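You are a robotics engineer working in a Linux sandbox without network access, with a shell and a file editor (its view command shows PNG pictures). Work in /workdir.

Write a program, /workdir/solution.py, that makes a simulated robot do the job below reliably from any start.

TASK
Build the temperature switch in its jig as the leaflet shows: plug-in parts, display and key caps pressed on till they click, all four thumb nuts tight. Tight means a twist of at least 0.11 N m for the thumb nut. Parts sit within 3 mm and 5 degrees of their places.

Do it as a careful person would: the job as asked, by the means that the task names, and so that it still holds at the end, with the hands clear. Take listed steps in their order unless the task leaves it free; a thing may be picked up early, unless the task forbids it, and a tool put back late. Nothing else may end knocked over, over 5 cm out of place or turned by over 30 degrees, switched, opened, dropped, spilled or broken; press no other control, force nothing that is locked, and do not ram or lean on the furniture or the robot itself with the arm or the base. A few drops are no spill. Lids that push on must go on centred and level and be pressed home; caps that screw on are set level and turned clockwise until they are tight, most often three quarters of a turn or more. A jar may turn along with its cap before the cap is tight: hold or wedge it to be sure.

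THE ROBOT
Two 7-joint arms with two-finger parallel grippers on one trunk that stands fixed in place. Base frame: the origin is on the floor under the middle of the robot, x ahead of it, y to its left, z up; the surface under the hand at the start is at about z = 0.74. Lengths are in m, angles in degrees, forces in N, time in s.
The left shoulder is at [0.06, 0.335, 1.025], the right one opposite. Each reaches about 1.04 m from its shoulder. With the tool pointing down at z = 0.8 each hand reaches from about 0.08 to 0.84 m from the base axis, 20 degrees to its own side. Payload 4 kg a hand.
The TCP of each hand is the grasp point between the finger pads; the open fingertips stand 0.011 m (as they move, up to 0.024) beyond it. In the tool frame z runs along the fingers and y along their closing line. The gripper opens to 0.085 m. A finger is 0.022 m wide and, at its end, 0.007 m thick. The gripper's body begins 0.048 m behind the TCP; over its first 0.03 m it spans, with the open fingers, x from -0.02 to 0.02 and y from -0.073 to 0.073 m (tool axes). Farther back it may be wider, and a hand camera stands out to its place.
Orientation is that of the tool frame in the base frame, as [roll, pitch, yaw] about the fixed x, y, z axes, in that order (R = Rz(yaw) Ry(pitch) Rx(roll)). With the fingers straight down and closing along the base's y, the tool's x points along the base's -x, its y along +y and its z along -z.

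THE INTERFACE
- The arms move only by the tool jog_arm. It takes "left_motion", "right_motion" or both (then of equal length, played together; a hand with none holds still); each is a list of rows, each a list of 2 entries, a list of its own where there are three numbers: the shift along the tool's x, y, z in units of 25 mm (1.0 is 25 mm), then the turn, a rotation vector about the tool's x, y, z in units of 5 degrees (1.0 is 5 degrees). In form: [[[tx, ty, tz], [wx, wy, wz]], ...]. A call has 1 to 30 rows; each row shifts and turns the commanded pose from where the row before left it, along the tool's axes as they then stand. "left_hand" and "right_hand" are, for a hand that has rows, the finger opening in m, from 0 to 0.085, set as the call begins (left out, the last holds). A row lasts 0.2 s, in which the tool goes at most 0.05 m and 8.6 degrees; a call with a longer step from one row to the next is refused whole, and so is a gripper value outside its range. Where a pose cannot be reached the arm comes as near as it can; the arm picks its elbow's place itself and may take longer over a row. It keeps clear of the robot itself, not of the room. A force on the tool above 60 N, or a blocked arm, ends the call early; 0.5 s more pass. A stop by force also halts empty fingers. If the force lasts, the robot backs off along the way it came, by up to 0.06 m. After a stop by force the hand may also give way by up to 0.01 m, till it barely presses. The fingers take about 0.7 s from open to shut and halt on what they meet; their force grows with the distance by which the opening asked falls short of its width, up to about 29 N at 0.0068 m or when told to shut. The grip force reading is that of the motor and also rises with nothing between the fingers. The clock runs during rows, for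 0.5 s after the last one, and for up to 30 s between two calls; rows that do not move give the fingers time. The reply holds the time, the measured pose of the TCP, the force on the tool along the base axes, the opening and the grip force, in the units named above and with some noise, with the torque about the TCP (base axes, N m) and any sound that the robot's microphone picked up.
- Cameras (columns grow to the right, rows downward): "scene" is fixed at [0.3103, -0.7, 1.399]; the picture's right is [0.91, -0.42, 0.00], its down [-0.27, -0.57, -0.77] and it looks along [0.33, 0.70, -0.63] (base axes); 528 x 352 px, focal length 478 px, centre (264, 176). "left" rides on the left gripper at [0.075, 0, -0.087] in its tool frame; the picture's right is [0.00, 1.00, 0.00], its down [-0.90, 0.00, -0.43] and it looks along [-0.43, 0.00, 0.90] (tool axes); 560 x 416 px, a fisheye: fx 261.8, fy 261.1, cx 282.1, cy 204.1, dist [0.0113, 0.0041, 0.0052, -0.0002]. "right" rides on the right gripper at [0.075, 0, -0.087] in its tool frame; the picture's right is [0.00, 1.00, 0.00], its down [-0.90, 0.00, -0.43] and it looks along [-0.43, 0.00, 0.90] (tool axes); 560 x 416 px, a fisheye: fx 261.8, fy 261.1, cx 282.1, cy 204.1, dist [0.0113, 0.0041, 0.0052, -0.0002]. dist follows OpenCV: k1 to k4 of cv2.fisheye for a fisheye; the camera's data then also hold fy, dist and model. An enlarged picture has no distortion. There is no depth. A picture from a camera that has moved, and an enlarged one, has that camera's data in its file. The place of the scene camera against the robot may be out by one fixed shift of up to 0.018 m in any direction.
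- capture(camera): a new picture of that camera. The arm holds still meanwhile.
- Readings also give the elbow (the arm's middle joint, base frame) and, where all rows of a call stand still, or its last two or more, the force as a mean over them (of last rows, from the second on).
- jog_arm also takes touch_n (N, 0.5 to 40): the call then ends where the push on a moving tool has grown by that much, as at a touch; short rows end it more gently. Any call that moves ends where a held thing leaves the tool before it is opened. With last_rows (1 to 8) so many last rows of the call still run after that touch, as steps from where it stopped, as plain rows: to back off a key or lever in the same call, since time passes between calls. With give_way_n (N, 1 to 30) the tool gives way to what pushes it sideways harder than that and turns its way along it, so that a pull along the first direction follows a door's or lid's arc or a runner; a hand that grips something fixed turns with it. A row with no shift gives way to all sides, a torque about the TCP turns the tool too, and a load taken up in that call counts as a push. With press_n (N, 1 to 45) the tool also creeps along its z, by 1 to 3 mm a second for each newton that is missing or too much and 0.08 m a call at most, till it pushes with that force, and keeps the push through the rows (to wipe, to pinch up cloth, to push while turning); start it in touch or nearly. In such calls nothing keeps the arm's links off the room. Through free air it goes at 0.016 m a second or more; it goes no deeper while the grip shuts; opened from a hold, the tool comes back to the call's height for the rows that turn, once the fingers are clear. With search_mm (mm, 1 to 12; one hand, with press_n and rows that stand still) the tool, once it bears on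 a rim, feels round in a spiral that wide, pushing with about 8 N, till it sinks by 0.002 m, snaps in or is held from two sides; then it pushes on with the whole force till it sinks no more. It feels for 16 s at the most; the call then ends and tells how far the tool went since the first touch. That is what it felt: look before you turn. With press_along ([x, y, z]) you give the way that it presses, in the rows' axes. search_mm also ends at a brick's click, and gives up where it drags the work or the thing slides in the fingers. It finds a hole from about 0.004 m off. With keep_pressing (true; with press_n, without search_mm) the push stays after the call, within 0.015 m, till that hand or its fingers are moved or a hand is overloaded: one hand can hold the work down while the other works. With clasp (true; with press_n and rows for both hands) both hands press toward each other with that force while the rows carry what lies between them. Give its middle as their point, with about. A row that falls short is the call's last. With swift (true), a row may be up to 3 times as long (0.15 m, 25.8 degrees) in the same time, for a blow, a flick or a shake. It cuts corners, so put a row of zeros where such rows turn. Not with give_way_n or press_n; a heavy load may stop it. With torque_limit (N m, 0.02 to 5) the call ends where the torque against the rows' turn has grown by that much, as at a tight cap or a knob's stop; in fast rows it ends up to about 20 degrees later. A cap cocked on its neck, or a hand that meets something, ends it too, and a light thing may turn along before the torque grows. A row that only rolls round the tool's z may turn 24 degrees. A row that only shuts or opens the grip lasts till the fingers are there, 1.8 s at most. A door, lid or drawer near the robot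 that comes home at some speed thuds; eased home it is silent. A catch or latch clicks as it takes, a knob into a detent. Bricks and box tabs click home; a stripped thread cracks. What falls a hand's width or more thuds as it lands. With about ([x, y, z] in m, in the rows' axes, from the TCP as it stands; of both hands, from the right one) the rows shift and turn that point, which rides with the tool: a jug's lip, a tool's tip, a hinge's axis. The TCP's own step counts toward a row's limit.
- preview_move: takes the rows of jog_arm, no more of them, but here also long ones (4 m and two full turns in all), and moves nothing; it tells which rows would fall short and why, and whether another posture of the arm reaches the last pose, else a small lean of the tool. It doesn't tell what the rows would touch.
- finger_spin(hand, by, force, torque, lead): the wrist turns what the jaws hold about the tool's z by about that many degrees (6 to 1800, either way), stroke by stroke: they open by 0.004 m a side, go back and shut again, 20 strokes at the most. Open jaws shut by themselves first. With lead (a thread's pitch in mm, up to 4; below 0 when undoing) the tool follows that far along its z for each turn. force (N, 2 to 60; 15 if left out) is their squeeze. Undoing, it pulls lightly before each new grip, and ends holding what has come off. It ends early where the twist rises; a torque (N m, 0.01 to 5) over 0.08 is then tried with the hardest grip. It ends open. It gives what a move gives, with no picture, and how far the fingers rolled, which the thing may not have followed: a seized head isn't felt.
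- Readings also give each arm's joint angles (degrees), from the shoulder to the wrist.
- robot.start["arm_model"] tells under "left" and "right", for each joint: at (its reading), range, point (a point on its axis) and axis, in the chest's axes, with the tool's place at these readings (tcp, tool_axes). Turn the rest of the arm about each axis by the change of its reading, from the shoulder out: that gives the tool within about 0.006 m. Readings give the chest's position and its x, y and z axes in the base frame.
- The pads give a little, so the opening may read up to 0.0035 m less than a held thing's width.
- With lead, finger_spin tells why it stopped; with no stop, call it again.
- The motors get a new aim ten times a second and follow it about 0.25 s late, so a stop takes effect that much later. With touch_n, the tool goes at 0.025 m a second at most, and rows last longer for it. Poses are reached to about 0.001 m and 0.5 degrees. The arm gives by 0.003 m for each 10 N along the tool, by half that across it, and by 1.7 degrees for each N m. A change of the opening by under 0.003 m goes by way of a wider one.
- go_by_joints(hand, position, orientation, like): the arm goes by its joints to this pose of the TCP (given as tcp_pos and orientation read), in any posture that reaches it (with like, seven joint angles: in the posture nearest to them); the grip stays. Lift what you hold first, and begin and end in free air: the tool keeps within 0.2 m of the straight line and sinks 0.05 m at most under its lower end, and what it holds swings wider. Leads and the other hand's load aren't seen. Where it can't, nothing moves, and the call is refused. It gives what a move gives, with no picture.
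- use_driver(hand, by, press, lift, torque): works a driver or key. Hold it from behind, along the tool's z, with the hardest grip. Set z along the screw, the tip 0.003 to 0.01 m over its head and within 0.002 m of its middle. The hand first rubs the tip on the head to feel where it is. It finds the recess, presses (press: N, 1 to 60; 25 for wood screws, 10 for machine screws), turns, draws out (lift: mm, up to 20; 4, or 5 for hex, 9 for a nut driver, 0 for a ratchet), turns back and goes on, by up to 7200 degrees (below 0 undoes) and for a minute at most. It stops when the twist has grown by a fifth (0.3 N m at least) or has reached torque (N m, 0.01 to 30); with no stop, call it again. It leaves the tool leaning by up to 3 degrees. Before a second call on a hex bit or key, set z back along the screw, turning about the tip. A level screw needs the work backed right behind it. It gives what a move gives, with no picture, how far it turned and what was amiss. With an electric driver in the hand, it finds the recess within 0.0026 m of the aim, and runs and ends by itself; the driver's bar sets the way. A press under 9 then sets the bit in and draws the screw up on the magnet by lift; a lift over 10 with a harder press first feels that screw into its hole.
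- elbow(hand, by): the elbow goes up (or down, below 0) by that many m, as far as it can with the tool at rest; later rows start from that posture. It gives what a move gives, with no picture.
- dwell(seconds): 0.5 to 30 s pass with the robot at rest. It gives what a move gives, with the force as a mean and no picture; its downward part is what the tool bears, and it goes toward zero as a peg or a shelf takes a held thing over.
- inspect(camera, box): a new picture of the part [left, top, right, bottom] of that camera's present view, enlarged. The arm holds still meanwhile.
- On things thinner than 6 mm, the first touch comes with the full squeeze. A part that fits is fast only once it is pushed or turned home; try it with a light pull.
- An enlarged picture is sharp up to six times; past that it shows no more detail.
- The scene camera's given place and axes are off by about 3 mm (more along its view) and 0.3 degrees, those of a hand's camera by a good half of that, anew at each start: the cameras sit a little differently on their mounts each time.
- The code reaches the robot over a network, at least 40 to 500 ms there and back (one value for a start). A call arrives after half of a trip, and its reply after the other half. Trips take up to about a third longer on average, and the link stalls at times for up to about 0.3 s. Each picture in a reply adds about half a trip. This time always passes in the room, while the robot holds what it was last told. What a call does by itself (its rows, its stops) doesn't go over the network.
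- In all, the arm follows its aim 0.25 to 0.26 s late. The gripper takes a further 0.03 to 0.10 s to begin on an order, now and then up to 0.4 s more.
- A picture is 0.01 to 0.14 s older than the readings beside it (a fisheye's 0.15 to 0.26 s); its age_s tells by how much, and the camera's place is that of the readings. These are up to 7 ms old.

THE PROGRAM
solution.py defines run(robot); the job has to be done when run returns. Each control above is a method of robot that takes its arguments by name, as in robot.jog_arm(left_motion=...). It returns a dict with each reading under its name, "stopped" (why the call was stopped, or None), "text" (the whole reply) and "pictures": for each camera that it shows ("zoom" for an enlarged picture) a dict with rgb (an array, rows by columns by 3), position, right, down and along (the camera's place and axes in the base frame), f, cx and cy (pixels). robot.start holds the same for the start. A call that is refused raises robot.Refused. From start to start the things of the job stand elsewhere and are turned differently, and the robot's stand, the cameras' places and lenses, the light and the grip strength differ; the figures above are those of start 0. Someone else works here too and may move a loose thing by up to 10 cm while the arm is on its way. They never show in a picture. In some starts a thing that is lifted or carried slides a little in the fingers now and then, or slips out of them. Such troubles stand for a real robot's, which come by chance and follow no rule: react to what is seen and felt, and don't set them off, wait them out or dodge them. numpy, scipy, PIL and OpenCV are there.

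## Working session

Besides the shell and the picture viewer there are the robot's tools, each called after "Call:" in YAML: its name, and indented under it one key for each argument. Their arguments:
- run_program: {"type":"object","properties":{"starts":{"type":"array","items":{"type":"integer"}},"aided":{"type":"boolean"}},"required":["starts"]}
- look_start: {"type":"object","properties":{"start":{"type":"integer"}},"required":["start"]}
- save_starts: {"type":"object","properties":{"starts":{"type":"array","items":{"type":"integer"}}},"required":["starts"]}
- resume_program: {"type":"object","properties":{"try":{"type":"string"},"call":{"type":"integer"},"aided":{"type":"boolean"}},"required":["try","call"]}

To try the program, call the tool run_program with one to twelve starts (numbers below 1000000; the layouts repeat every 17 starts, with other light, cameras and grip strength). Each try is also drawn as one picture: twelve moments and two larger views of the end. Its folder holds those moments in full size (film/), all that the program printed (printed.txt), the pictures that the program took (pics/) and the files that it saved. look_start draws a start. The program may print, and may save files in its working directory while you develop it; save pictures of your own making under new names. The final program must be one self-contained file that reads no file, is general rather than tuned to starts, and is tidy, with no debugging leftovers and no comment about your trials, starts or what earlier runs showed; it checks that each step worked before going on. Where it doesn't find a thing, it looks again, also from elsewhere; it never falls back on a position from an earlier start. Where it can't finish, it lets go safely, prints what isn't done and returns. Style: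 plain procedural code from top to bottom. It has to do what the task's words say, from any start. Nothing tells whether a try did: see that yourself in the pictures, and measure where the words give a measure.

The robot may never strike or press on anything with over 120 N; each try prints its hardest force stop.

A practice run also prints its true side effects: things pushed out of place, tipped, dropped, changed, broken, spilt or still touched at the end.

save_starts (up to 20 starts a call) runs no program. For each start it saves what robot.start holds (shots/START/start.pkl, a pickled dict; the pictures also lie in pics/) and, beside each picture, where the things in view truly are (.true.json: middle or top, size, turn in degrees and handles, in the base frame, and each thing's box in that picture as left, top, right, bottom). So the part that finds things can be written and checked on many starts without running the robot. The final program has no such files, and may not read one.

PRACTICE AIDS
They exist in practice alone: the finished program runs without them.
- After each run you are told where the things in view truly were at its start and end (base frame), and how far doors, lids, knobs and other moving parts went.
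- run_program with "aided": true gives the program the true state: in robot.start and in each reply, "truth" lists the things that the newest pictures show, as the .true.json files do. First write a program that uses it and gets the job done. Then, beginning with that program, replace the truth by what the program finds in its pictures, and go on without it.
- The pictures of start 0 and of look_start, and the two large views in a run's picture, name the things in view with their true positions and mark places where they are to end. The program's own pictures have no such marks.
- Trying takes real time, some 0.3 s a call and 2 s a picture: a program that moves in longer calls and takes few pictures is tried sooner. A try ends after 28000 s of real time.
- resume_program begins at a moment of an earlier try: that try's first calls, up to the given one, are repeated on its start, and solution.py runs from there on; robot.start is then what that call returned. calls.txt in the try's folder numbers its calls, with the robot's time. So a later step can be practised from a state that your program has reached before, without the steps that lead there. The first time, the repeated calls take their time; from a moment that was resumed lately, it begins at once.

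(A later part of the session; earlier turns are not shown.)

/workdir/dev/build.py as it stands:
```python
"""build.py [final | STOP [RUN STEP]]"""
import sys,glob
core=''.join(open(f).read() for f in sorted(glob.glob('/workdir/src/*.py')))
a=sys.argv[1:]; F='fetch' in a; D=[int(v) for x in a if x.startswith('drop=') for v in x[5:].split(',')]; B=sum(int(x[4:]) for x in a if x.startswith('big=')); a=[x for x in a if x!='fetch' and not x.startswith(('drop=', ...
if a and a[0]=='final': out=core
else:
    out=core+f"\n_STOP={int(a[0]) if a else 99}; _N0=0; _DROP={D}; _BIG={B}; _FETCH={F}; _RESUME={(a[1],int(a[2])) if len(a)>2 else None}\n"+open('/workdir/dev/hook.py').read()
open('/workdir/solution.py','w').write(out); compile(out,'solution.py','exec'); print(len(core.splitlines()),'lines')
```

```bash
cd /workdir; grep -v '^    #' runs/036_start1/log.txt | cut -c1-220 | head -70
```

```text
STEP 10 green cap call 310 t 708.6
  identify [1.2s] ['connector', 'green cap'] 2v at [ 715.75 -181.31  759.9 ] -> connector 0.00 [ 715.75 -181.31  750.9 ] tilt 0.0 yaw 0.0
  examine [1.3s] green cap -> NONE
  chart [2.2s] blu154(517,218) blu382(734,337) blu820(548,-47) dar10056(767,363) dar118(667,256) dar124(665,188) dar133(734,337) dar1440(769,363) dar2300(604,26) dar272(561,-53) dar460(434,497) dar696(560,-40) red136(804
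  changes_on_assembly [0.4s] [array([591.  ,  37.97, 786.47]), array([609.85, 115.64, 759.51]), array([628.49,  89.64, 803.45])]
  identify [5.4s] ['green cap'] 2v at [591.    37.97 786.47] -> green cap 0.86 [591.99  44.6  793.33] tilt 91.5 yaw -2.0
  identify [9.5s] ['green cap'] 4v at [591.    37.97 786.47] -> green cap 0.63 [591.95  44.8  792.79] tilt 93.8 yaw -1.3
  is_loose [0.1s] True 0.63 last 0.42
  examine [15.0s] green cap -> green cap [591.95  44.8  792.79] tilt 93.8 yaw -1.3 TRUE [('key cap', [-0.8, 0.1, -0.4], -3.0, 92)]
  choose_grasp [3.1s] right cost 165.4 FETCH up [0.03 0.34 0.94] gap 20 w 10.8 [591.64  27.71 813.62] lean [53.7 -1. ] yaw 88.9
  pick_up [0.1s] False share 0.84 
  changes_on_assembly [0.3s] [array([590.48,  39.73, 781.48]), array([591.77, 100.01, 780.87]), array([587.7 ,  79.68, 807.65])]
  identify [5.4s] ['green cap'] 2v at [590.48  39.73 781.48] -> green cap 0.80 [591.66  45.65 792.31] tilt 88.3 yaw 178.7
  identify [9.0s] ['green cap'] 4v at [590.48  39.73 781.48] -> green cap 0.65 [591.56  45.69 792.5 ] tilt 90.8 yaw -1.2
  is_loose [0.0s] True 0.65 last 0.43
  examine [14.5s] green cap -> green cap [591.56  45.69 792.5 ] tilt 90.8 yaw -1.2 TRUE [('key cap', [-0.4, 0.2, 0.6], -3.0, 91)]
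  choose_grasp [3.2s] left cost 199.5 FETCH up [0. 1. 0.] gap 21 w 11.8 [591.43  39.41 816.93] lean [ 0.8 -0. ] yaw 178.8
  pick_up [0.1s] True share 0.82 [ 0.24 -5.92 24.74] tilt 90.0 yaw 0.0
  choose_spot [2.1s] [519.76 320.   781.04] lean [-0.  0.] yaw 180.0 rise 0.0
  identify [3.8s] ['connector', 'green cap'] 2v at [520.04 319.56 756.46] -> green cap 0.84 [520.75 324.93 757.05] tilt 92.2 yaw -179.8
  identify [5.8s] ['connector', 'green cap'] 4v at [520.04 319.56 756.46] -> green cap 0.67 [520.7  324.85 756.89] tilt 90.9 yaw 0.6
  is_loose [0.0s] True 0.67 last 0.0
  examine [9.7s] green cap -> green cap [520.7  324.85 756.89] tilt 90.9 yaw 0.6 TRUE [('key cap', [-0.8, 0.1, -0.8], 0.0, 92)]
  choose_grasp [3.2s] left cost 57.3 FETCH up [-0.    0.34  0.94] gap 20 w 10.8 [520.85 311.08 777.98] lean [8.9 0.1] yaw 90.6
  pick_up [0.1s] True share 0.84 [-10.77   0.    23.4 ] tilt 98.0 yaw -89.9
  choose_spot [1.9s] [ 664.56 -102.97  773.24] lean [-59.9  16. ] yaw 75.0 rise 0.0
  identify [2.5s] ['connector', 'green cap'] 2v at [ 660.85 -120.03  758.67] -> green cap 0.81 [ 662.01 -116.18  751.41] tilt 0.3 yaw -15.4
  is_loose [0.0s] True 0.81 last 0.0
  examine [2.6s] green cap -> green cap [ 661.92 -116.27  750.9 ] tilt 0.0 yaw -27.5 TRUE [('key cap', [0.1, 0.3, 0.2], -8.0, 0)]
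  choose_grasp [3.0s] right cost 0.3 direct gap 19 w 10.8 [ 661.92 -116.27  778.86] lean [-0. -0.] yaw -147.5
  pick_up [0.1s] True share 0.82 [-0.24  0.   28.06] tilt 180.0 yaw 180.0
  measure_in_hand [0.2s] True [-0.39 -0.04 28.06] tilt 180.0 yaw 180.0 agree 0.71 TRUE [('key cap', [-0.3, -0.3, 0.3], -10.0, 0)]
  insert [0.2s] True clicked True err [ 0.72  1.04 -0.56]
  check_assembly [0.2s] green cap True share 0.74  TRUE [('key cap', [-0.0, 0.1, 0.2], -11.0, 0)] | studs [-0.6   0.52] | power board [-0.96  1.42] | display board [-0.68  0.36]
END 10 green cap True
STEP 11 yellow cap call 419 t 989.1
```

```bash
cd /workdir; cp -r src dev/src_037; python3 dev/build.py final; tail -15 solution.py; grep -c "_LOG\|_DROP" solution.py; md5sum solution.py
```

```text
1495 lines
        to_do += [step for step in LEAFLET if step.name == 'nut' and not tighten(S.working, place_of(step))]


def run(robot):
    to_do = list(LEAFLET)
    start(robot)
    try:
        if set_up():
            build(to_do)
    except robot.Refused as refusal:
        print('A call was refused:', refusal)
    if S.held is not None:
        set_down(S.working, np.eye(4), S.jig)
    park(S.working)
    print('Not done: ' + ', '.join(step.name for step in to_do) if to_do else 'The temperature switch is built.')
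0
903eb98f717cf1b2c7ca1aa7abb6ed0d  solution.py
```

Call:
run_program:
  starts: [66,67,68,69,70,71,72,73,74,75,76,77]
  aided: false

```text
start 66: the program ran to its end; ended at 2463 s after 804 calls; force stops 0; side effects: none; picture: runs/037_start66/film.png
truly, at the start (base frame, m): power board middle [0.58, 0.23, 0.763], turned -90.0 degrees; board pillar middle [0.5, 0.084, 0.762], turned 166.0 degrees; board pillar middle [0.751, 0.041, 0.762], turned 125.0 degrees; board pillar middle [0.598, -0.233, 0.762], turned 105.0 degrees; board pillar middle [0.63, -0.219, 0.762], turned -146.0 degrees; display board middle [0.664, 0.23, 0.765], turned -90.0 degrees; case cover middle [0.677, 0.412, 0.771], turned -22.0 degrees; plug-in relay middle [0.731, 0.244, 0.759], turned -113.0 degrees; blade fuse middle [0.779, 0.269, 0.76], turned -55.0 degrees; buzzer middle [0.704, 0.123, 0.758], turned 39.0 degrees; output connector middle [0.778, 0.095, 0.759], turned -140.0 degrees; display module middle [0.49, -0.062, 0.757], turned 103.0 degrees; key cap middle [0.756, 0.19, 0.757], turned -8.0 degrees; key cap middle [0.786, -0.076, 0.757], turned 168.0 degrees; key cap middle [0.644, -0.256, 0.757], turned -82.0 degrees; key cap middle [0.732, 0.077, 0.757], turned 117.0 degrees
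truly, at the end (base frame, m): power board middle [0.591, 0.069, 0.765], turned -90.0 degrees; board pillar middle [0.611, 0.018, 0.775], turned -180.0 degrees; board pillar middle [0.57, 0.018, 0.775], turned 114.0 degrees; board pillar middle [0.611, 0.122, 0.775], turned -26.0 degrees; display board middle [0.591, 0.069, 0.79], turned -90.0 degrees; case cover middle [0.591, 0.07, 0.777], turned -91.0 degrees; plug-in relay middle [0.591, 0.104, 0.772], turned -90.0 degrees; blade fuse middle [0.591, 0.08, 0.773], turned -90.0 degrees; output connector middle [0.591, 0.034, 0.772], turned 90.0 degrees; display module middle [0.591, 0.069, 0.793], turned 90.0 degrees; key cap middle [0.602, 0.103, 0.797], turned 105.0 degrees; key cap middle [0.579, 0.103, 0.797], turned 116.0 degrees; key cap middle [0.602, 0.035, 0.797], turned -135.0 degrees; key cap middle [0.579, 0.035, 0.797], turned 93.0 degrees; thumb nut middle [0.611, 0.122, 0.803], turned -65.0 degrees; thumb nut middle [0.57, 0.018, 0.803], turned 18.0 degrees
The temperature switch is built.

start 67: the program ran to its end; ended at 2361 s after 834 calls; force stops 0; side effects: none; picture: runs/037_start67/film.png
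truly, at the start (base frame, m): power board middle [0.58, 0.23, 0.763], turned -90.0 degrees; board pillar middle [0.711, 0.012, 0.762], turned -81.0 degrees; board pillar middle [0.535, -0.048, 0.762], turned -134.0 degrees; board pillar middle [0.654, -0.16, 0.762], turned 14.0 degrees; board pillar middle [0.681, -0.166, 0.762], turned 130.0 degrees; display board middle [0.664, 0.23, 0.765], turned -90.0 degrees; case cover middle [0.756, 0.399, 0.771], turned 8.0 degrees; plug-in relay middle [0.779, 0.318, 0.759], turned -16.0 degrees; blade fuse middle [0.566, 0.32, 0.76], turned 149.0 degrees; buzzer middle [0.516, 0.122, 0.758], turned 118.0 degrees; output connector middle [0.718, 0.257, 0.759], turned -99.0 degrees; display module middle [0.733, 0.214, 0.757], turned 151.0 degrees; key cap middle [0.734, -0.262, 0.757], turned 58.0 degrees; key cap middle [0.507, 0.239, 0.757], turned -14.0 degrees; key cap middle [0.754, -0.172, 0.757], turned 162.0 degrees; thumb nut middle [0.778, -0.269, 0.756], turned -5.0 degrees
truly, at the end (base frame, m): power board middle [0.591, 0.069, 0.765], turned -89.0 degrees; board pillar middle [0.569, 0.121, 0.775], turned -51.0 degrees; board pillar middle [0.611, 0.122, 0.775], turned 149.0 degrees; board pillar middle [0.571, 0.018, 0.775], turned 145.0 degrees; display board middle [0.591, 0.069, 0.79], turned -89.0 degrees; case cover middle [0.59, 0.069, 0.777], turned -90.0 degrees; plug-in relay middle [0.591, 0.104, 0.772], turned -89.0 degrees; blade fuse middle [0.591, 0.08, 0.773], turned 91.0 degrees; buzzer middle [0.591, 0.058, 0.771], turned 82.0 degrees; output connector middle [0.591, 0.034, 0.772], turned 90.0 degrees; display module middle [0.591, 0.069, 0.793], turned 91.0 degrees; key cap middle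 [0.602, 0.103, 0.797], turned 67.0 degrees; key cap middle [0.579, 0.103, 0.797], turned -6.0 degrees; key cap middle [0.603, 0.035, 0.797], turned 149.0 degrees; key cap middle [0.58, 0.035, 0.797], turned 133.0 degrees; thumb nut middle [0.57, 0.018, 0.803], turned -6.0 degrees
The temperature switch is built.

start 68: the program ran to its end; ended at 2186 s after 723 calls; force stops 0; side effects: none; picture: runs/037_start68/film.png
truly, at the start (base frame, m): power board middle [0.58, 0.13, 0.763], turned -90.0 degrees; board pillar middle [0.523, -0.226, 0.762], turned 101.0 degrees; board pillar middle [0.531, -0.199, 0.762], turned -62.0 degrees; board pillar middle [0.537, -0.078, 0.762], turned -109.0 degrees; board pillar middle [0.576, -0.347, 0.762], turned 176.0 degrees; display board middle [0.664, 0.13, 0.765], turned -90.0 degrees; case cover middle [0.839, 0.287, 0.76], turned -89.0 degrees; plug-in relay middle [0.459, 0.11, 0.748], turned -15.0 degrees; blade fuse middle [0.7, 0.311, 0.76], turned -140.0 degrees; buzzer middle [0.656, 0.307, 0.758], turned 50.0 degrees; output connector middle [0.762, 0.012, 0.759], turned -133.0 degrees; display module middle [0.673, -0.056, 0.757], turned -148.0 degrees; key cap middle [0.763, -0.313, 0.757], turned 161.0 degrees; key cap middle [0.514, 0.13, 0.757], turned 160.0 degrees; key cap middle [0.651, -0.234, 0.757], turned -139.0 degrees; thumb nut middle [0.564, -0.195, 0.756], turned -53.0 degrees
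truly, at the end (base frame, m): power board middle [0.59, -0.029, 0.765], turned -89.0 degrees; board pillar middle [0.61, 0.023, 0.775], turned 112.0 degrees; board pillar middle [0.569, 0.022, 0.775], turned 26.0 degrees; board pillar middle [0.611, -0.081, 0.775], turned -179.0 degrees; board pillar middle [0.57, -0.082, 0.775], turned -160.0 degrees; display board middle [0.59, -0.029, 0.79], turned -89.0 degrees; case cover middle [0.591, -0.03, 0.777], turned -90.0 degrees; plug-in relay middle [0.59, 0.006, 0.772], turned -89.0 degrees; output connector middle [0.59, -0.064, 0.772], turned 91.0 degrees; display module middle [0.59, -0.029, 0.793], turned -89.0 degrees; key cap middle [0.601, 0.005, 0.797], turned -177.0 degrees; key cap middle [0.578, 0.005, 0.797], turned -174.0 degrees; key cap middle [0.602, -0.063, 0.797], turned -120.0 degrees; key cap middle [0.579, -0.063, 0.797], turned -144.0 degrees; thumb nut middle [0.611, -0.081, 0.803], turned -170.0 degrees; thumb nut middle [0.57, -0.082, 0.803], turned 0.0 degrees
The temperature switch is built.

start 69: the program ran to its end; ended at 2006 s after 671 calls; force stops 0; side effects: none; picture: runs/037_start69/film.png
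truly, at the start (base frame, m): power board middle [0.58, 0.23, 0.763], turned -90.0 degrees; board pillar middle [0.486, -0.032, 0.762], turned 159.0 degrees; board pillar middle [0.765, 0.074, 0.762], turned -21.0 degrees; board pillar middle [0.593, -0.194, 0.762], turned 88.0 degrees; board pillar middle [0.591, -0.225, 0.762], turned -176.0 degrees; display board middle [0.664, 0.23, 0.765], turned -90.0 degrees; case cover middle [0.756, 0.353, 0.771], turned 15.0 degrees; plug-in relay middle [0.587, 0.419, 0.759], turned 97.0 degrees; blade fuse middle [0.727, 0.201, 0.76], turned 94.0 degrees; buzzer middle [0.667, -0.005, 0.758], turned -75.0 degrees; output connector middle [0.722, 0.127, 0.759], turned 77.0 degrees; display module middle [0.548, -0.047, 0.757], turned -114.0 degrees; key cap middle [0.809, -0.204, 0.746], turned 127.0 degrees; key cap middle [0.516, 0.217, 0.757], turned 146.0 degrees; key cap middle [0.59, -0.139, 0.757], turned -13.0 degrees; key cap middle [0.716, -0.182, 0.757], turned 54.0 degrees
truly, at the end (base frame, m): power board middle [0.59, 0.07, 0.765], turned -89.0 degrees; board pillar middle [0.611, 0.019, 0.775], turned -178.0 degrees; board pillar middle [0.569, 0.122, 0.775], turned -35.0 degrees; board pillar middle [0.61, 0.122, 0.775], turned -160.0 degrees; board pillar middle [0.57, 0.018, 0.775], turned -168.0 degrees; display board middle [0.59, 0.071, 0.79], turned -89.0 degrees; case cover middle [0.59, 0.071, 0.777], turned -90.0 degrees; plug-in relay middle [0.589, 0.105, 0.772], turned -89.0 degrees; blade fuse middle [0.59, 0.081, 0.773], turned 91.0 degrees; buzzer middle [0.59, 0.059, 0.771], turned -106.0 degrees; output connector middle [0.591, 0.035, 0.772], turned 91.0 degrees; display module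 middle [0.59, 0.071, 0.793], turned -89.0 degrees; key cap middle [0.601, 0.105, 0.797], turned 163.0 degrees; key cap middle [0.578, 0.104, 0.797], turned 164.0 degrees; key cap middle [0.602, 0.037, 0.797], turned -87.0 degrees; key cap middle [0.579, 0.036, 0.797], turned 38.0 degrees
The temperature switch is built.

start 70: the program ran to its end; ended at 2196 s after 734 calls; force stops 0; side effects: none; picture: runs/037_start70/film.png
truly, at the start (base frame, m): power board middle [0.58, 0.23, 0.763], turned -90.0 degrees; board pillar middle [0.667, 0.137, 0.762], turned -146.0 degrees; board pillar middle [0.522, 0.108, 0.762], turned 21.0 degrees; board pillar middle [0.523, -0.095, 0.762], turned 63.0 degrees; board pillar middle [0.769, 0.124, 0.762], turned 54.0 degrees; display board middle [0.664, 0.23, 0.765], turned -90.0 degrees; case cover middle [0.842, 0.381, 0.76], turned -87.0 degrees; plug-in relay middle [0.505, 0.143, 0.759], turned -35.0 degrees; blade fuse middle [0.66, 0.382, 0.76], turned -74.0 degrees; buzzer middle [0.693, 0.014, 0.758], turned 124.0 degrees; output connector middle [0.755, 0.168, 0.759], turned 100.0 degrees; display module middle [0.703, -0.187, 0.757], turned -138.0 degrees; key cap middle [0.497, 0.005, 0.757], turned 12.0 degrees; key cap middle [0.716, -0.278, 0.757], turned 87.0 degrees; thumb nut middle [0.751, -0.278, 0.756], turned 170.0 degrees; thumb nut middle [0.588, -0.131, 0.756], turned 101.0 degrees
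truly, at the end (base frame, m): power board middle [0.59, 0.071, 0.765], turned -89.0 degrees; board pillar middle [0.611, 0.019, 0.775], turned 39.0 degrees; board pillar middle [0.57, 0.018, 0.775], turned 59.0 degrees; board pillar middle [0.609, 0.123, 0.775], turned 144.0 degrees; display board middle [0.59, 0.071, 0.79], turned -89.0 degrees; case cover middle [0.59, 0.071, 0.777], turned -89.0 degrees; plug-in relay middle [0.589, 0.106, 0.772], turned -89.0 degrees; buzzer middle [0.59, 0.06, 0.771], turned 76.0 degrees; output connector middle [0.59, 0.036, 0.772], turned 91.0 degrees; display module middle [0.59, 0.071, 0.793], turned -89.0 degrees; key cap middle [0.601, 0.105, 0.797], turned 167.0 degrees; key cap middle [0.578, 0.105, 0.797], turned 117.0 degrees; key cap middle [0.602, 0.037, 0.797], turned -72.0 degrees; key cap middle [0.579, 0.037, 0.797], turned 93.0 degrees; thumb nut middle [0.61, 0.123, 0.803], turned -74.0 degrees; thumb nut middle [0.611, 0.019, 0.803], turned 173.0 degrees
The temperature switch is built.

start 71: the program ran to its end; ended at 3016 s after 964 calls; force stops 0; side effects: none; picture: runs/037_start71/film.png
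truly, at the start (base frame, m): power board middle [0.58, 0.23, 0.763], turned -90.0 degrees; board pillar middle [0.81, -0.147, 0.749], turned 106.0 degrees; board pillar middle [0.662, -0.036, 0.762], turned 129.0 degrees; board pillar middle [0.778, 0.09, 0.762], turned -118.0 degrees; board pillar middle [0.658, -0.25, 0.762], turned -135.0 degrees; display board middle [0.664, 0.23, 0.765], turned -90.0 degrees; case cover middle [0.755, 0.23, 0.771], turned -90.0 degrees; plug-in relay middle [0.828, 0.321, 0.748], turned 52.0 degrees; blade fuse middle [0.532, 0.08, 0.76], turned 142.0 degrees; buzzer middle [0.488, 0.192, 0.758], turned 140.0 degrees; output connector middle [0.675, 0.359, 0.759], turned 175.0 degrees; display module middle [0.529, -0.094, 0.757], turned 140.0 degrees; key cap middle [0.707, -0.233, 0.757], turned 56.0 degrees; key cap middle [0.761, -0.102, 0.757], turned 0.0 degrees; key cap middle [0.636, -0.016, 0.757], turned 89.0 degrees; key cap middle [0.713, 0.017, 0.757], turned 77.0 degrees
truly, at the end (base frame, m): power board middle [0.59, 0.07, 0.765], turned -89.0 degrees; board pillar middle [0.609, 0.122, 0.775], turned -151.0 degrees; board pillar middle [0.611, 0.019, 0.775], turned -29.0 degrees; board pillar middle [0.569, 0.122, 0.775], turned -22.0 degrees; display board middle [0.59, 0.07, 0.79], turned -89.0 degrees; case cover middle [0.59, 0.071, 0.777], turned -90.0 degrees; plug-in relay middle [0.59, 0.105, 0.772], turned -89.0 degrees; blade fuse middle [0.59, 0.081, 0.773], turned 90.0 degrees; buzzer middle [0.591, 0.059, 0.771], turned 97.0 degrees; display module middle [0.59, 0.07, 0.793], turned 91.0 degrees; key cap middle [0.6, 0.104, 0.797], turned 69.0 degrees; key cap middle [0.577, 0.104, 0.797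], turned -55.0 degrees; key cap middle [0.602, 0.036, 0.797], turned 113.0 degrees; key cap middle [0.579, 0.036, 0.797], turned 159.0 degrees; thumb nut middle [0.61, 0.123, 0.803], turned -14.0 degrees; thumb nut middle [0.611, 0.019, 0.803], turned -6.0 degrees
The temperature switch is built.

start 72: the program ran to its end; ended at 2688 s after 820 calls; force stops 0; side effects: none; picture: runs/037_start72/film.png
truly, at the start (base frame, m): power board middle [0.58, 0.13, 0.763], turned -90.0 degrees; board pillar middle [0.812, -0.336, 0.751], turned 160.0 degrees; board pillar middle [0.753, -0.039, 0.762], turned 96.0 degrees; board pillar middle [0.69, -0.172, 0.762], turned -120.0 degrees; board pillar middle [0.565, -0.184, 0.762], turned 171.0 degrees; display board middle [0.664, 0.13, 0.765], turned -90.0 degrees; case cover middle [0.755, 0.13, 0.771], turned -90.0 degrees; plug-in relay middle [0.847, 0.265, 0.748], turned -123.0 degrees; blade fuse middle [0.762, 0.268, 0.76], turned 77.0 degrees; buzzer middle [0.668, 0.255, 0.758], turned -13.0 degrees; output connector middle [0.667, 0.213, 0.759], turned -76.0 degrees; display module middle [0.52, -0.038, 0.757], turned -144.0 degrees; key cap middle [0.588, -0.269, 0.757], turned -168.0 degrees; key cap middle [0.669, -0.066, 0.757], turned -61.0 degrees; key cap middle [0.532, -0.093, 0.757], turned -60.0 degrees; key cap middle [0.705, -0.245, 0.757], turned 93.0 degrees
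truly, at the end (base frame, m): power board middle [0.59, -0.03, 0.765], turned -90.0 degrees; board pillar middle [0.569, -0.081, 0.775], turned -144.0 degrees; board pillar middle [0.61, 0.022, 0.775], turned -112.0 degrees; board pillar middle [0.61, -0.081, 0.775], turned 86.0 degrees; display board middle [0.589, -0.029, 0.79], turned -90.0 degrees; case cover middle [0.59, -0.03, 0.777], turned -90.0 degrees; plug-in relay middle [0.59, 0.005, 0.772], turned -90.0 degrees; blade fuse middle [0.59, -0.019, 0.773], turned 90.0 degrees; buzzer middle [0.59, -0.041, 0.771], turned -3.0 degrees; output connector middle [0.59, -0.065, 0.772], turned -90.0 degrees; display module middle [0.589, -0.029, 0.793], turned -90.0 degrees; key cap middle [0.6, 0.005, 0.797], turned -172.0 degrees; key cap middle [0.577, 0.005, 0.797], turned -125.0 degrees; key cap middle [0.601, -0.063, 0.797], turned -97.0 degrees; key cap middle [0.578, -0.063, 0.797], turned 100.0 degrees; thumb nut middle [0.569, -0.082, 0.803], turned 56.0 degrees
The temperature switch is built.

start 73: the program ran to its end; ended at 2357 s after 776 calls; force stops 0; side effects: none; picture: runs/037_start73/film.png
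truly, at the start (base frame, m): power board middle [0.58, 0.08, 0.763], turned -90.0 degrees; board pillar middle [0.712, -0.034, 0.762], turned 151.0 degrees; board pillar middle [0.507, -0.267, 0.762], turned 121.0 degrees; board pillar middle [0.559, -0.162, 0.762], turned 163.0 degrees; board pillar middle [0.795, -0.252, 0.762], turned -121.0 degrees; display board middle [0.664, 0.08, 0.765], turned -90.0 degrees; case cover middle [0.823, 0.261, 0.766], turned -82.0 degrees; plug-in relay middle [0.591, 0.273, 0.759], turned -41.0 degrees; blade fuse middle [0.653, -0.093, 0.76], turned 123.0 degrees; buzzer middle [0.76, 0.077, 0.758], turned -133.0 degrees; output connector middle [0.53, 0.063, 0.759], turned 76.0 degrees; display module middle [0.771, -0.106, 0.757], turned -95.0 degrees; key cap middle [0.551, -0.216, 0.757], turned -167.0 degrees; key cap middle [0.495, -0.139, 0.757], turned 42.0 degrees; key cap middle [0.741, -0.421, 0.757], turned 40.0 degrees; key cap middle [0.589, -0.189, 0.757], turned 6.0 degrees
truly, at the end (base frame, m): power board middle [0.59, -0.08, 0.765], turned -89.0 degrees; board pillar middle [0.569, -0.028, 0.775], turned -78.0 degrees; board pillar middle [0.61, -0.027, 0.775], turned 115.0 degrees; board pillar middle [0.611, -0.131, 0.775], turned 46.0 degrees; display board middle [0.59, -0.079, 0.79], turned -89.0 degrees; case cover middle [0.59, -0.079, 0.777], turned -89.0 degrees; plug-in relay middle [0.59, -0.045, 0.772], turned -89.0 degrees; blade fuse middle [0.59, -0.069, 0.773], turned 91.0 degrees; buzzer middle [0.59, -0.091, 0.771], turned 163.0 degrees; output connector middle [0.591, -0.115, 0.772], turned 91.0 degrees; display module middle [0.59, -0.079, 0.793], turned -89.0 degrees; key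 cap middle [0.601, -0.045, 0.797], turned -175.0 degrees; key cap middle [0.579, -0.045, 0.797], turned -45.0 degrees; key cap middle [0.602, -0.113, 0.797], turned 13.0 degrees; key cap middle [0.579, -0.113, 0.797], turned -4.0 degrees; thumb nut middle [0.57, -0.132, 0.803], turned 176.0 degrees
The temperature switch is built.

start 74: the program ran to its end; ended at 2061 s after 838 calls; force stops 0; side effects: none; picture: runs/037_start74/film.png
truly, at the start (base frame, m): power board middle [0.58, 0.23, 0.763], turned -90.0 degrees; board pillar middle [0.778, 0.097, 0.762], turned -117.0 degrees; board pillar middle [0.543, -0.038, 0.762], turned -138.0 degrees; board pillar middle [0.767, 0.01, 0.762], turned 145.0 degrees; board pillar middle [0.598, -0.223, 0.762], turned -24.0 degrees; display board middle [0.664, 0.23, 0.765], turned -90.0 degrees; case cover middle [0.695, 0.071, 0.771], turned 100.0 degrees; plug-in relay middle [0.81, 0.343, 0.748], turned 12.0 degrees; blade fuse middle [0.494, 0.176, 0.76], turned -157.0 degrees; buzzer middle [0.764, 0.146, 0.758], turned 155.0 degrees; output connector middle [0.793, 0.051, 0.759], turned -138.0 degrees; display module middle [0.811, -0.219, 0.752], turned 129.0 degrees; key cap middle [0.737, -0.164, 0.757], turned -163.0 degrees; key cap middle [0.779, -0.265, 0.757], turned -82.0 degrees; key cap middle [0.705, -0.21, 0.757], turned 44.0 degrees; key cap middle [0.689, -0.245, 0.757], turned 69.0 degrees
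truly, at the end (base frame, m): power board middle [0.592, 0.101, 0.768], turned -91.0 degrees; board pillar middle [0.519, -0.039, 0.762], turned -5.0 degrees; board pillar middle [0.611, 0.049, 0.775], turned -158.0 degrees; board pillar middle [0.767, 0.01, 0.762], turned 145.0 degrees; board pillar middle [0.598, -0.223, 0.762], turned -24.0 degrees; display board middle [0.664, 0.23, 0.765], turned -90.0 degrees; case cover middle [0.695, 0.071, 0.771], turned 100.0 degrees; plug-in relay middle [0.592, 0.136, 0.776], turned -91.0 degrees; blade fuse middle [0.593, 0.111, 0.776], turned 91.0 degrees; buzzer middle [0.592, 0.09, 0.773], turned 125.0 degrees; output connector middle [0.591, 0.066, 0.773], turned -91.0 degrees; display module middle [0.811, -0.219, 0.753], turned 129.0 degrees; key cap middle [0.737, -0.164, 0.757], turned -163.0 degrees; key cap middle [0.779, -0.265, 0.757], turned -82.0 degrees; key cap middle [0.705, -0.21, 0.757], turned 44.0 degrees; key cap middle [0.689, -0.245, 0.757], turned 69.0 degrees
Not done: pillar, pillar, pillar, display board, green cap, yellow cap, blue cap, red cap, display, cover, nut, nut, nut, nut

start 75: the program ran to its end; ended at 2163 s after 694 calls; force stops 0; side effects: none; picture: runs/037_start75/film.png
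truly, at the start (base frame, m): power board middle [0.58, 0.13, 0.763], turned -90.0 degrees; board pillar middle [0.811, -0.311, 0.751], turned -112.0 degrees; board pillar middle [0.732, 0.027, 0.762], turned 32.0 degrees; board pillar middle [0.7, -0.099, 0.762], turned -167.0 degrees; board pillar middle [0.707, -0.042, 0.762], turned 83.0 degrees; display board middle [0.664, 0.13, 0.765], turned -90.0 degrees; case cover middle [0.755, 0.13, 0.771], turned -90.0 degrees; plug-in relay middle [0.711, 0.3, 0.759], turned 11.0 degrees; blade fuse middle [0.743, 0.264, 0.76], turned -167.0 degrees; buzzer middle [0.848, 0.214, 0.746], turned -70.0 degrees; output connector middle [0.508, 0.181, 0.759], turned -135.0 degrees; display module middle [0.519, -0.217, 0.757], turned 116.0 degrees; key cap middle [0.625, -0.247, 0.757], turned 104.0 degrees; key cap middle [0.794, -0.1, 0.757], turned -58.0 degrees; key cap middle [0.64, -0.366, 0.757], turned 67.0 degrees; key cap middle [0.51, -0.149, 0.757], turned -41.0 degrees
truly, at the end (base frame, m): power board middle [0.59, -0.03, 0.765], turned -89.0 degrees; board pillar middle [0.571, -0.082, 0.775], turned -55.0 degrees; board pillar middle [0.61, 0.023, 0.775], turned 33.0 degrees; display board middle [0.59, -0.029, 0.79], turned -89.0 degrees; case cover middle [0.59, -0.029, 0.777], turned -90.0 degrees; plug-in relay middle [0.589, 0.005, 0.772], turned -89.0 degrees; blade fuse middle [0.59, -0.019, 0.774], turned 93.0 degrees; output connector middle [0.591, -0.065, 0.772], turned -89.0 degrees; display module middle [0.59, -0.029, 0.793], turned 91.0 degrees; key cap middle [0.601, 0.005, 0.797], turned 166.0 degrees; key cap middle [0.578, 0.005, 0.797], turned 160.0 degrees; key cap middle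 [0.602, -0.063, 0.797], turned 21.0 degrees; key cap middle [0.579, -0.063, 0.797], turned -67.0 degrees; thumb nut middle [0.61, 0.023, 0.803], turned 4.0 degrees; thumb nut middle [0.57, -0.081, 0.803], turned -58.0 degrees; thumb nut middle [0.569, 0.023, 0.803], turned -125.0 degrees
The temperature switch is built.

start 76: the program ran to its end; ended at 2621 s after 790 calls; force stops 0; side effects: none; picture: runs/037_start76/film.png
truly, at the start (base frame, m): power board middle [0.58, 0.13, 0.763], turned -90.0 degrees; board pillar middle [0.721, -0.095, 0.762], turned 131.0 degrees; board pillar middle [0.494, -0.098, 0.762], turned 47.0 degrees; board pillar middle [0.537, -0.059, 0.762], turned -138.0 degrees; board pillar middle [0.53, -0.032, 0.762], turned -145.0 degrees; display board middle [0.664, 0.13, 0.765], turned -90.0 degrees; case cover middle [0.755, 0.13, 0.771], turned -90.0 degrees; plug-in relay middle [0.695, 0.295, 0.759], turned -29.0 degrees; blade fuse middle [0.763, 0.246, 0.76], turned -42.0 degrees; buzzer middle [0.594, 0.314, 0.758], turned -68.0 degrees; output connector middle [0.575, 0.216, 0.759], turned 147.0 degrees; display module middle [0.68, -0.035, 0.757], turned 57.0 degrees; key cap middle [0.516, -0.157, 0.757], turned 64.0 degrees; key cap middle [0.596, -0.127, 0.757], turned -156.0 degrees; key cap middle [0.755, -0.257, 0.757], turned -25.0 degrees; key cap middle [0.499, 0.077, 0.757], turned 28.0 degrees
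truly, at the end (base frame, m): power board middle [0.591, -0.029, 0.765], turned -89.0 degrees; board pillar middle [0.61, 0.023, 0.775], turned 136.0 degrees; board pillar middle [0.569, 0.022, 0.775], turned 141.0 degrees; board pillar middle [0.611, -0.081, 0.775], turned -159.0 degrees; board pillar middle [0.571, -0.082, 0.775], turned -127.0 degrees; display board middle [0.591, -0.03, 0.79], turned -89.0 degrees; case cover middle [0.591, -0.03, 0.777], turned -90.0 degrees; plug-in relay middle [0.59, 0.006, 0.772], turned -89.0 degrees; blade fuse middle [0.59, -0.018, 0.773], turned -89.0 degrees; buzzer middle [0.591, -0.04, 0.771], turned -126.0 degrees; output connector middle [0.591, -0.064, 0.772], turned 91.0 degrees; display module middle [0.591, -0.03, 0.793], turned 91.0 degrees; key cap middle [0.602, 0.004, 0.797], turned 39.0 degrees; key cap middle [0.579, 0.004, 0.797], turned 94.0 degrees; key cap middle [0.602, -0.064, 0.797], turned -26.0 degrees; key cap middle [0.579, -0.064, 0.797], turned 113.0 degrees
The temperature switch is built.

start 77: the program ran to its end; ended at 438 s after 189 calls; force stops 0; side effects: none; picture: runs/037_start77/film.png
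truly, at the start (base frame, m): power board middle [0.63, 0.08, 0.763], turned -90.0 degrees; board pillar middle [0.742, -0.214, 0.762], turned -152.0 degrees; board pillar middle [0.754, -0.306, 0.762], turned -17.0 degrees; board pillar middle [0.761, -0.42, 0.762], turned -67.0 degrees; board pillar middle [0.723, -0.041, 0.762], turned 4.0 degrees; display board middle [0.714, 0.08, 0.765], turned -90.0 degrees; case cover middle [0.805, 0.08, 0.771], turned -90.0 degrees; plug-in relay middle [0.764, -0.13, 0.759], turned 99.0 degrees; blade fuse middle [0.563, -0.089, 0.76], turned -85.0 degrees; buzzer middle [0.622, 0.164, 0.758], turned -84.0 degrees; output connector middle [0.863, 0.202, 0.748], turned 30.0 degrees; display module middle [0.565, 0.013, 0.757], turned 133.0 degrees; key cap middle [0.624, -0.273, 0.757], turned 71.0 degrees; key cap middle [0.628, -0.358, 0.757], turned 126.0 degrees; key cap middle [0.618, -0.325, 0.757], turned 125.0 degrees; key cap middle [0.71, -0.43, 0.757], turned -143.0 degrees
truly, at the end (base frame, m): power board middle [0.652, 0.082, 0.762], turned -83.0 degrees; board pillar middle [0.742, -0.214, 0.762], turned -152.0 degrees; board pillar middle [0.754, -0.306, 0.762], turned -17.0 degrees; board pillar middle [0.761, -0.42, 0.762], turned -67.0 degrees; board pillar middle [0.723, -0.041, 0.762], turned 4.0 degrees; display board middle [0.714, 0.08, 0.765], turned -90.0 degrees; case cover middle [0.805, 0.08, 0.771], turned -90.0 degrees; plug-in relay middle [0.764, -0.13, 0.759], turned 99.0 degrees; blade fuse middle [0.563, -0.089, 0.76], turned -85.0 degrees; buzzer middle [0.622, 0.164, 0.758], turned -84.0 degrees; output connector middle [0.863, 0.202, 0.748], turned 30.0 degrees; display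 module middle [0.565, 0.013, 0.757], turned 133.0 degrees; key cap middle [0.624, -0.273, 0.757], turned 71.0 degrees; key cap middle [0.628, -0.358, 0.757], turned 126.0 degrees; key cap middle [0.618, -0.325, 0.757], turned 125.0 degrees; key cap middle [0.71, -0.43, 0.757], turned -143.0 degrees
Not done: power board, connector, buzzer, fuse, relay, pillar, pillar, pillar, pillar, display board, green cap, yellow cap, blue cap, red cap, display, cover, nut, nut, nut, nut
```

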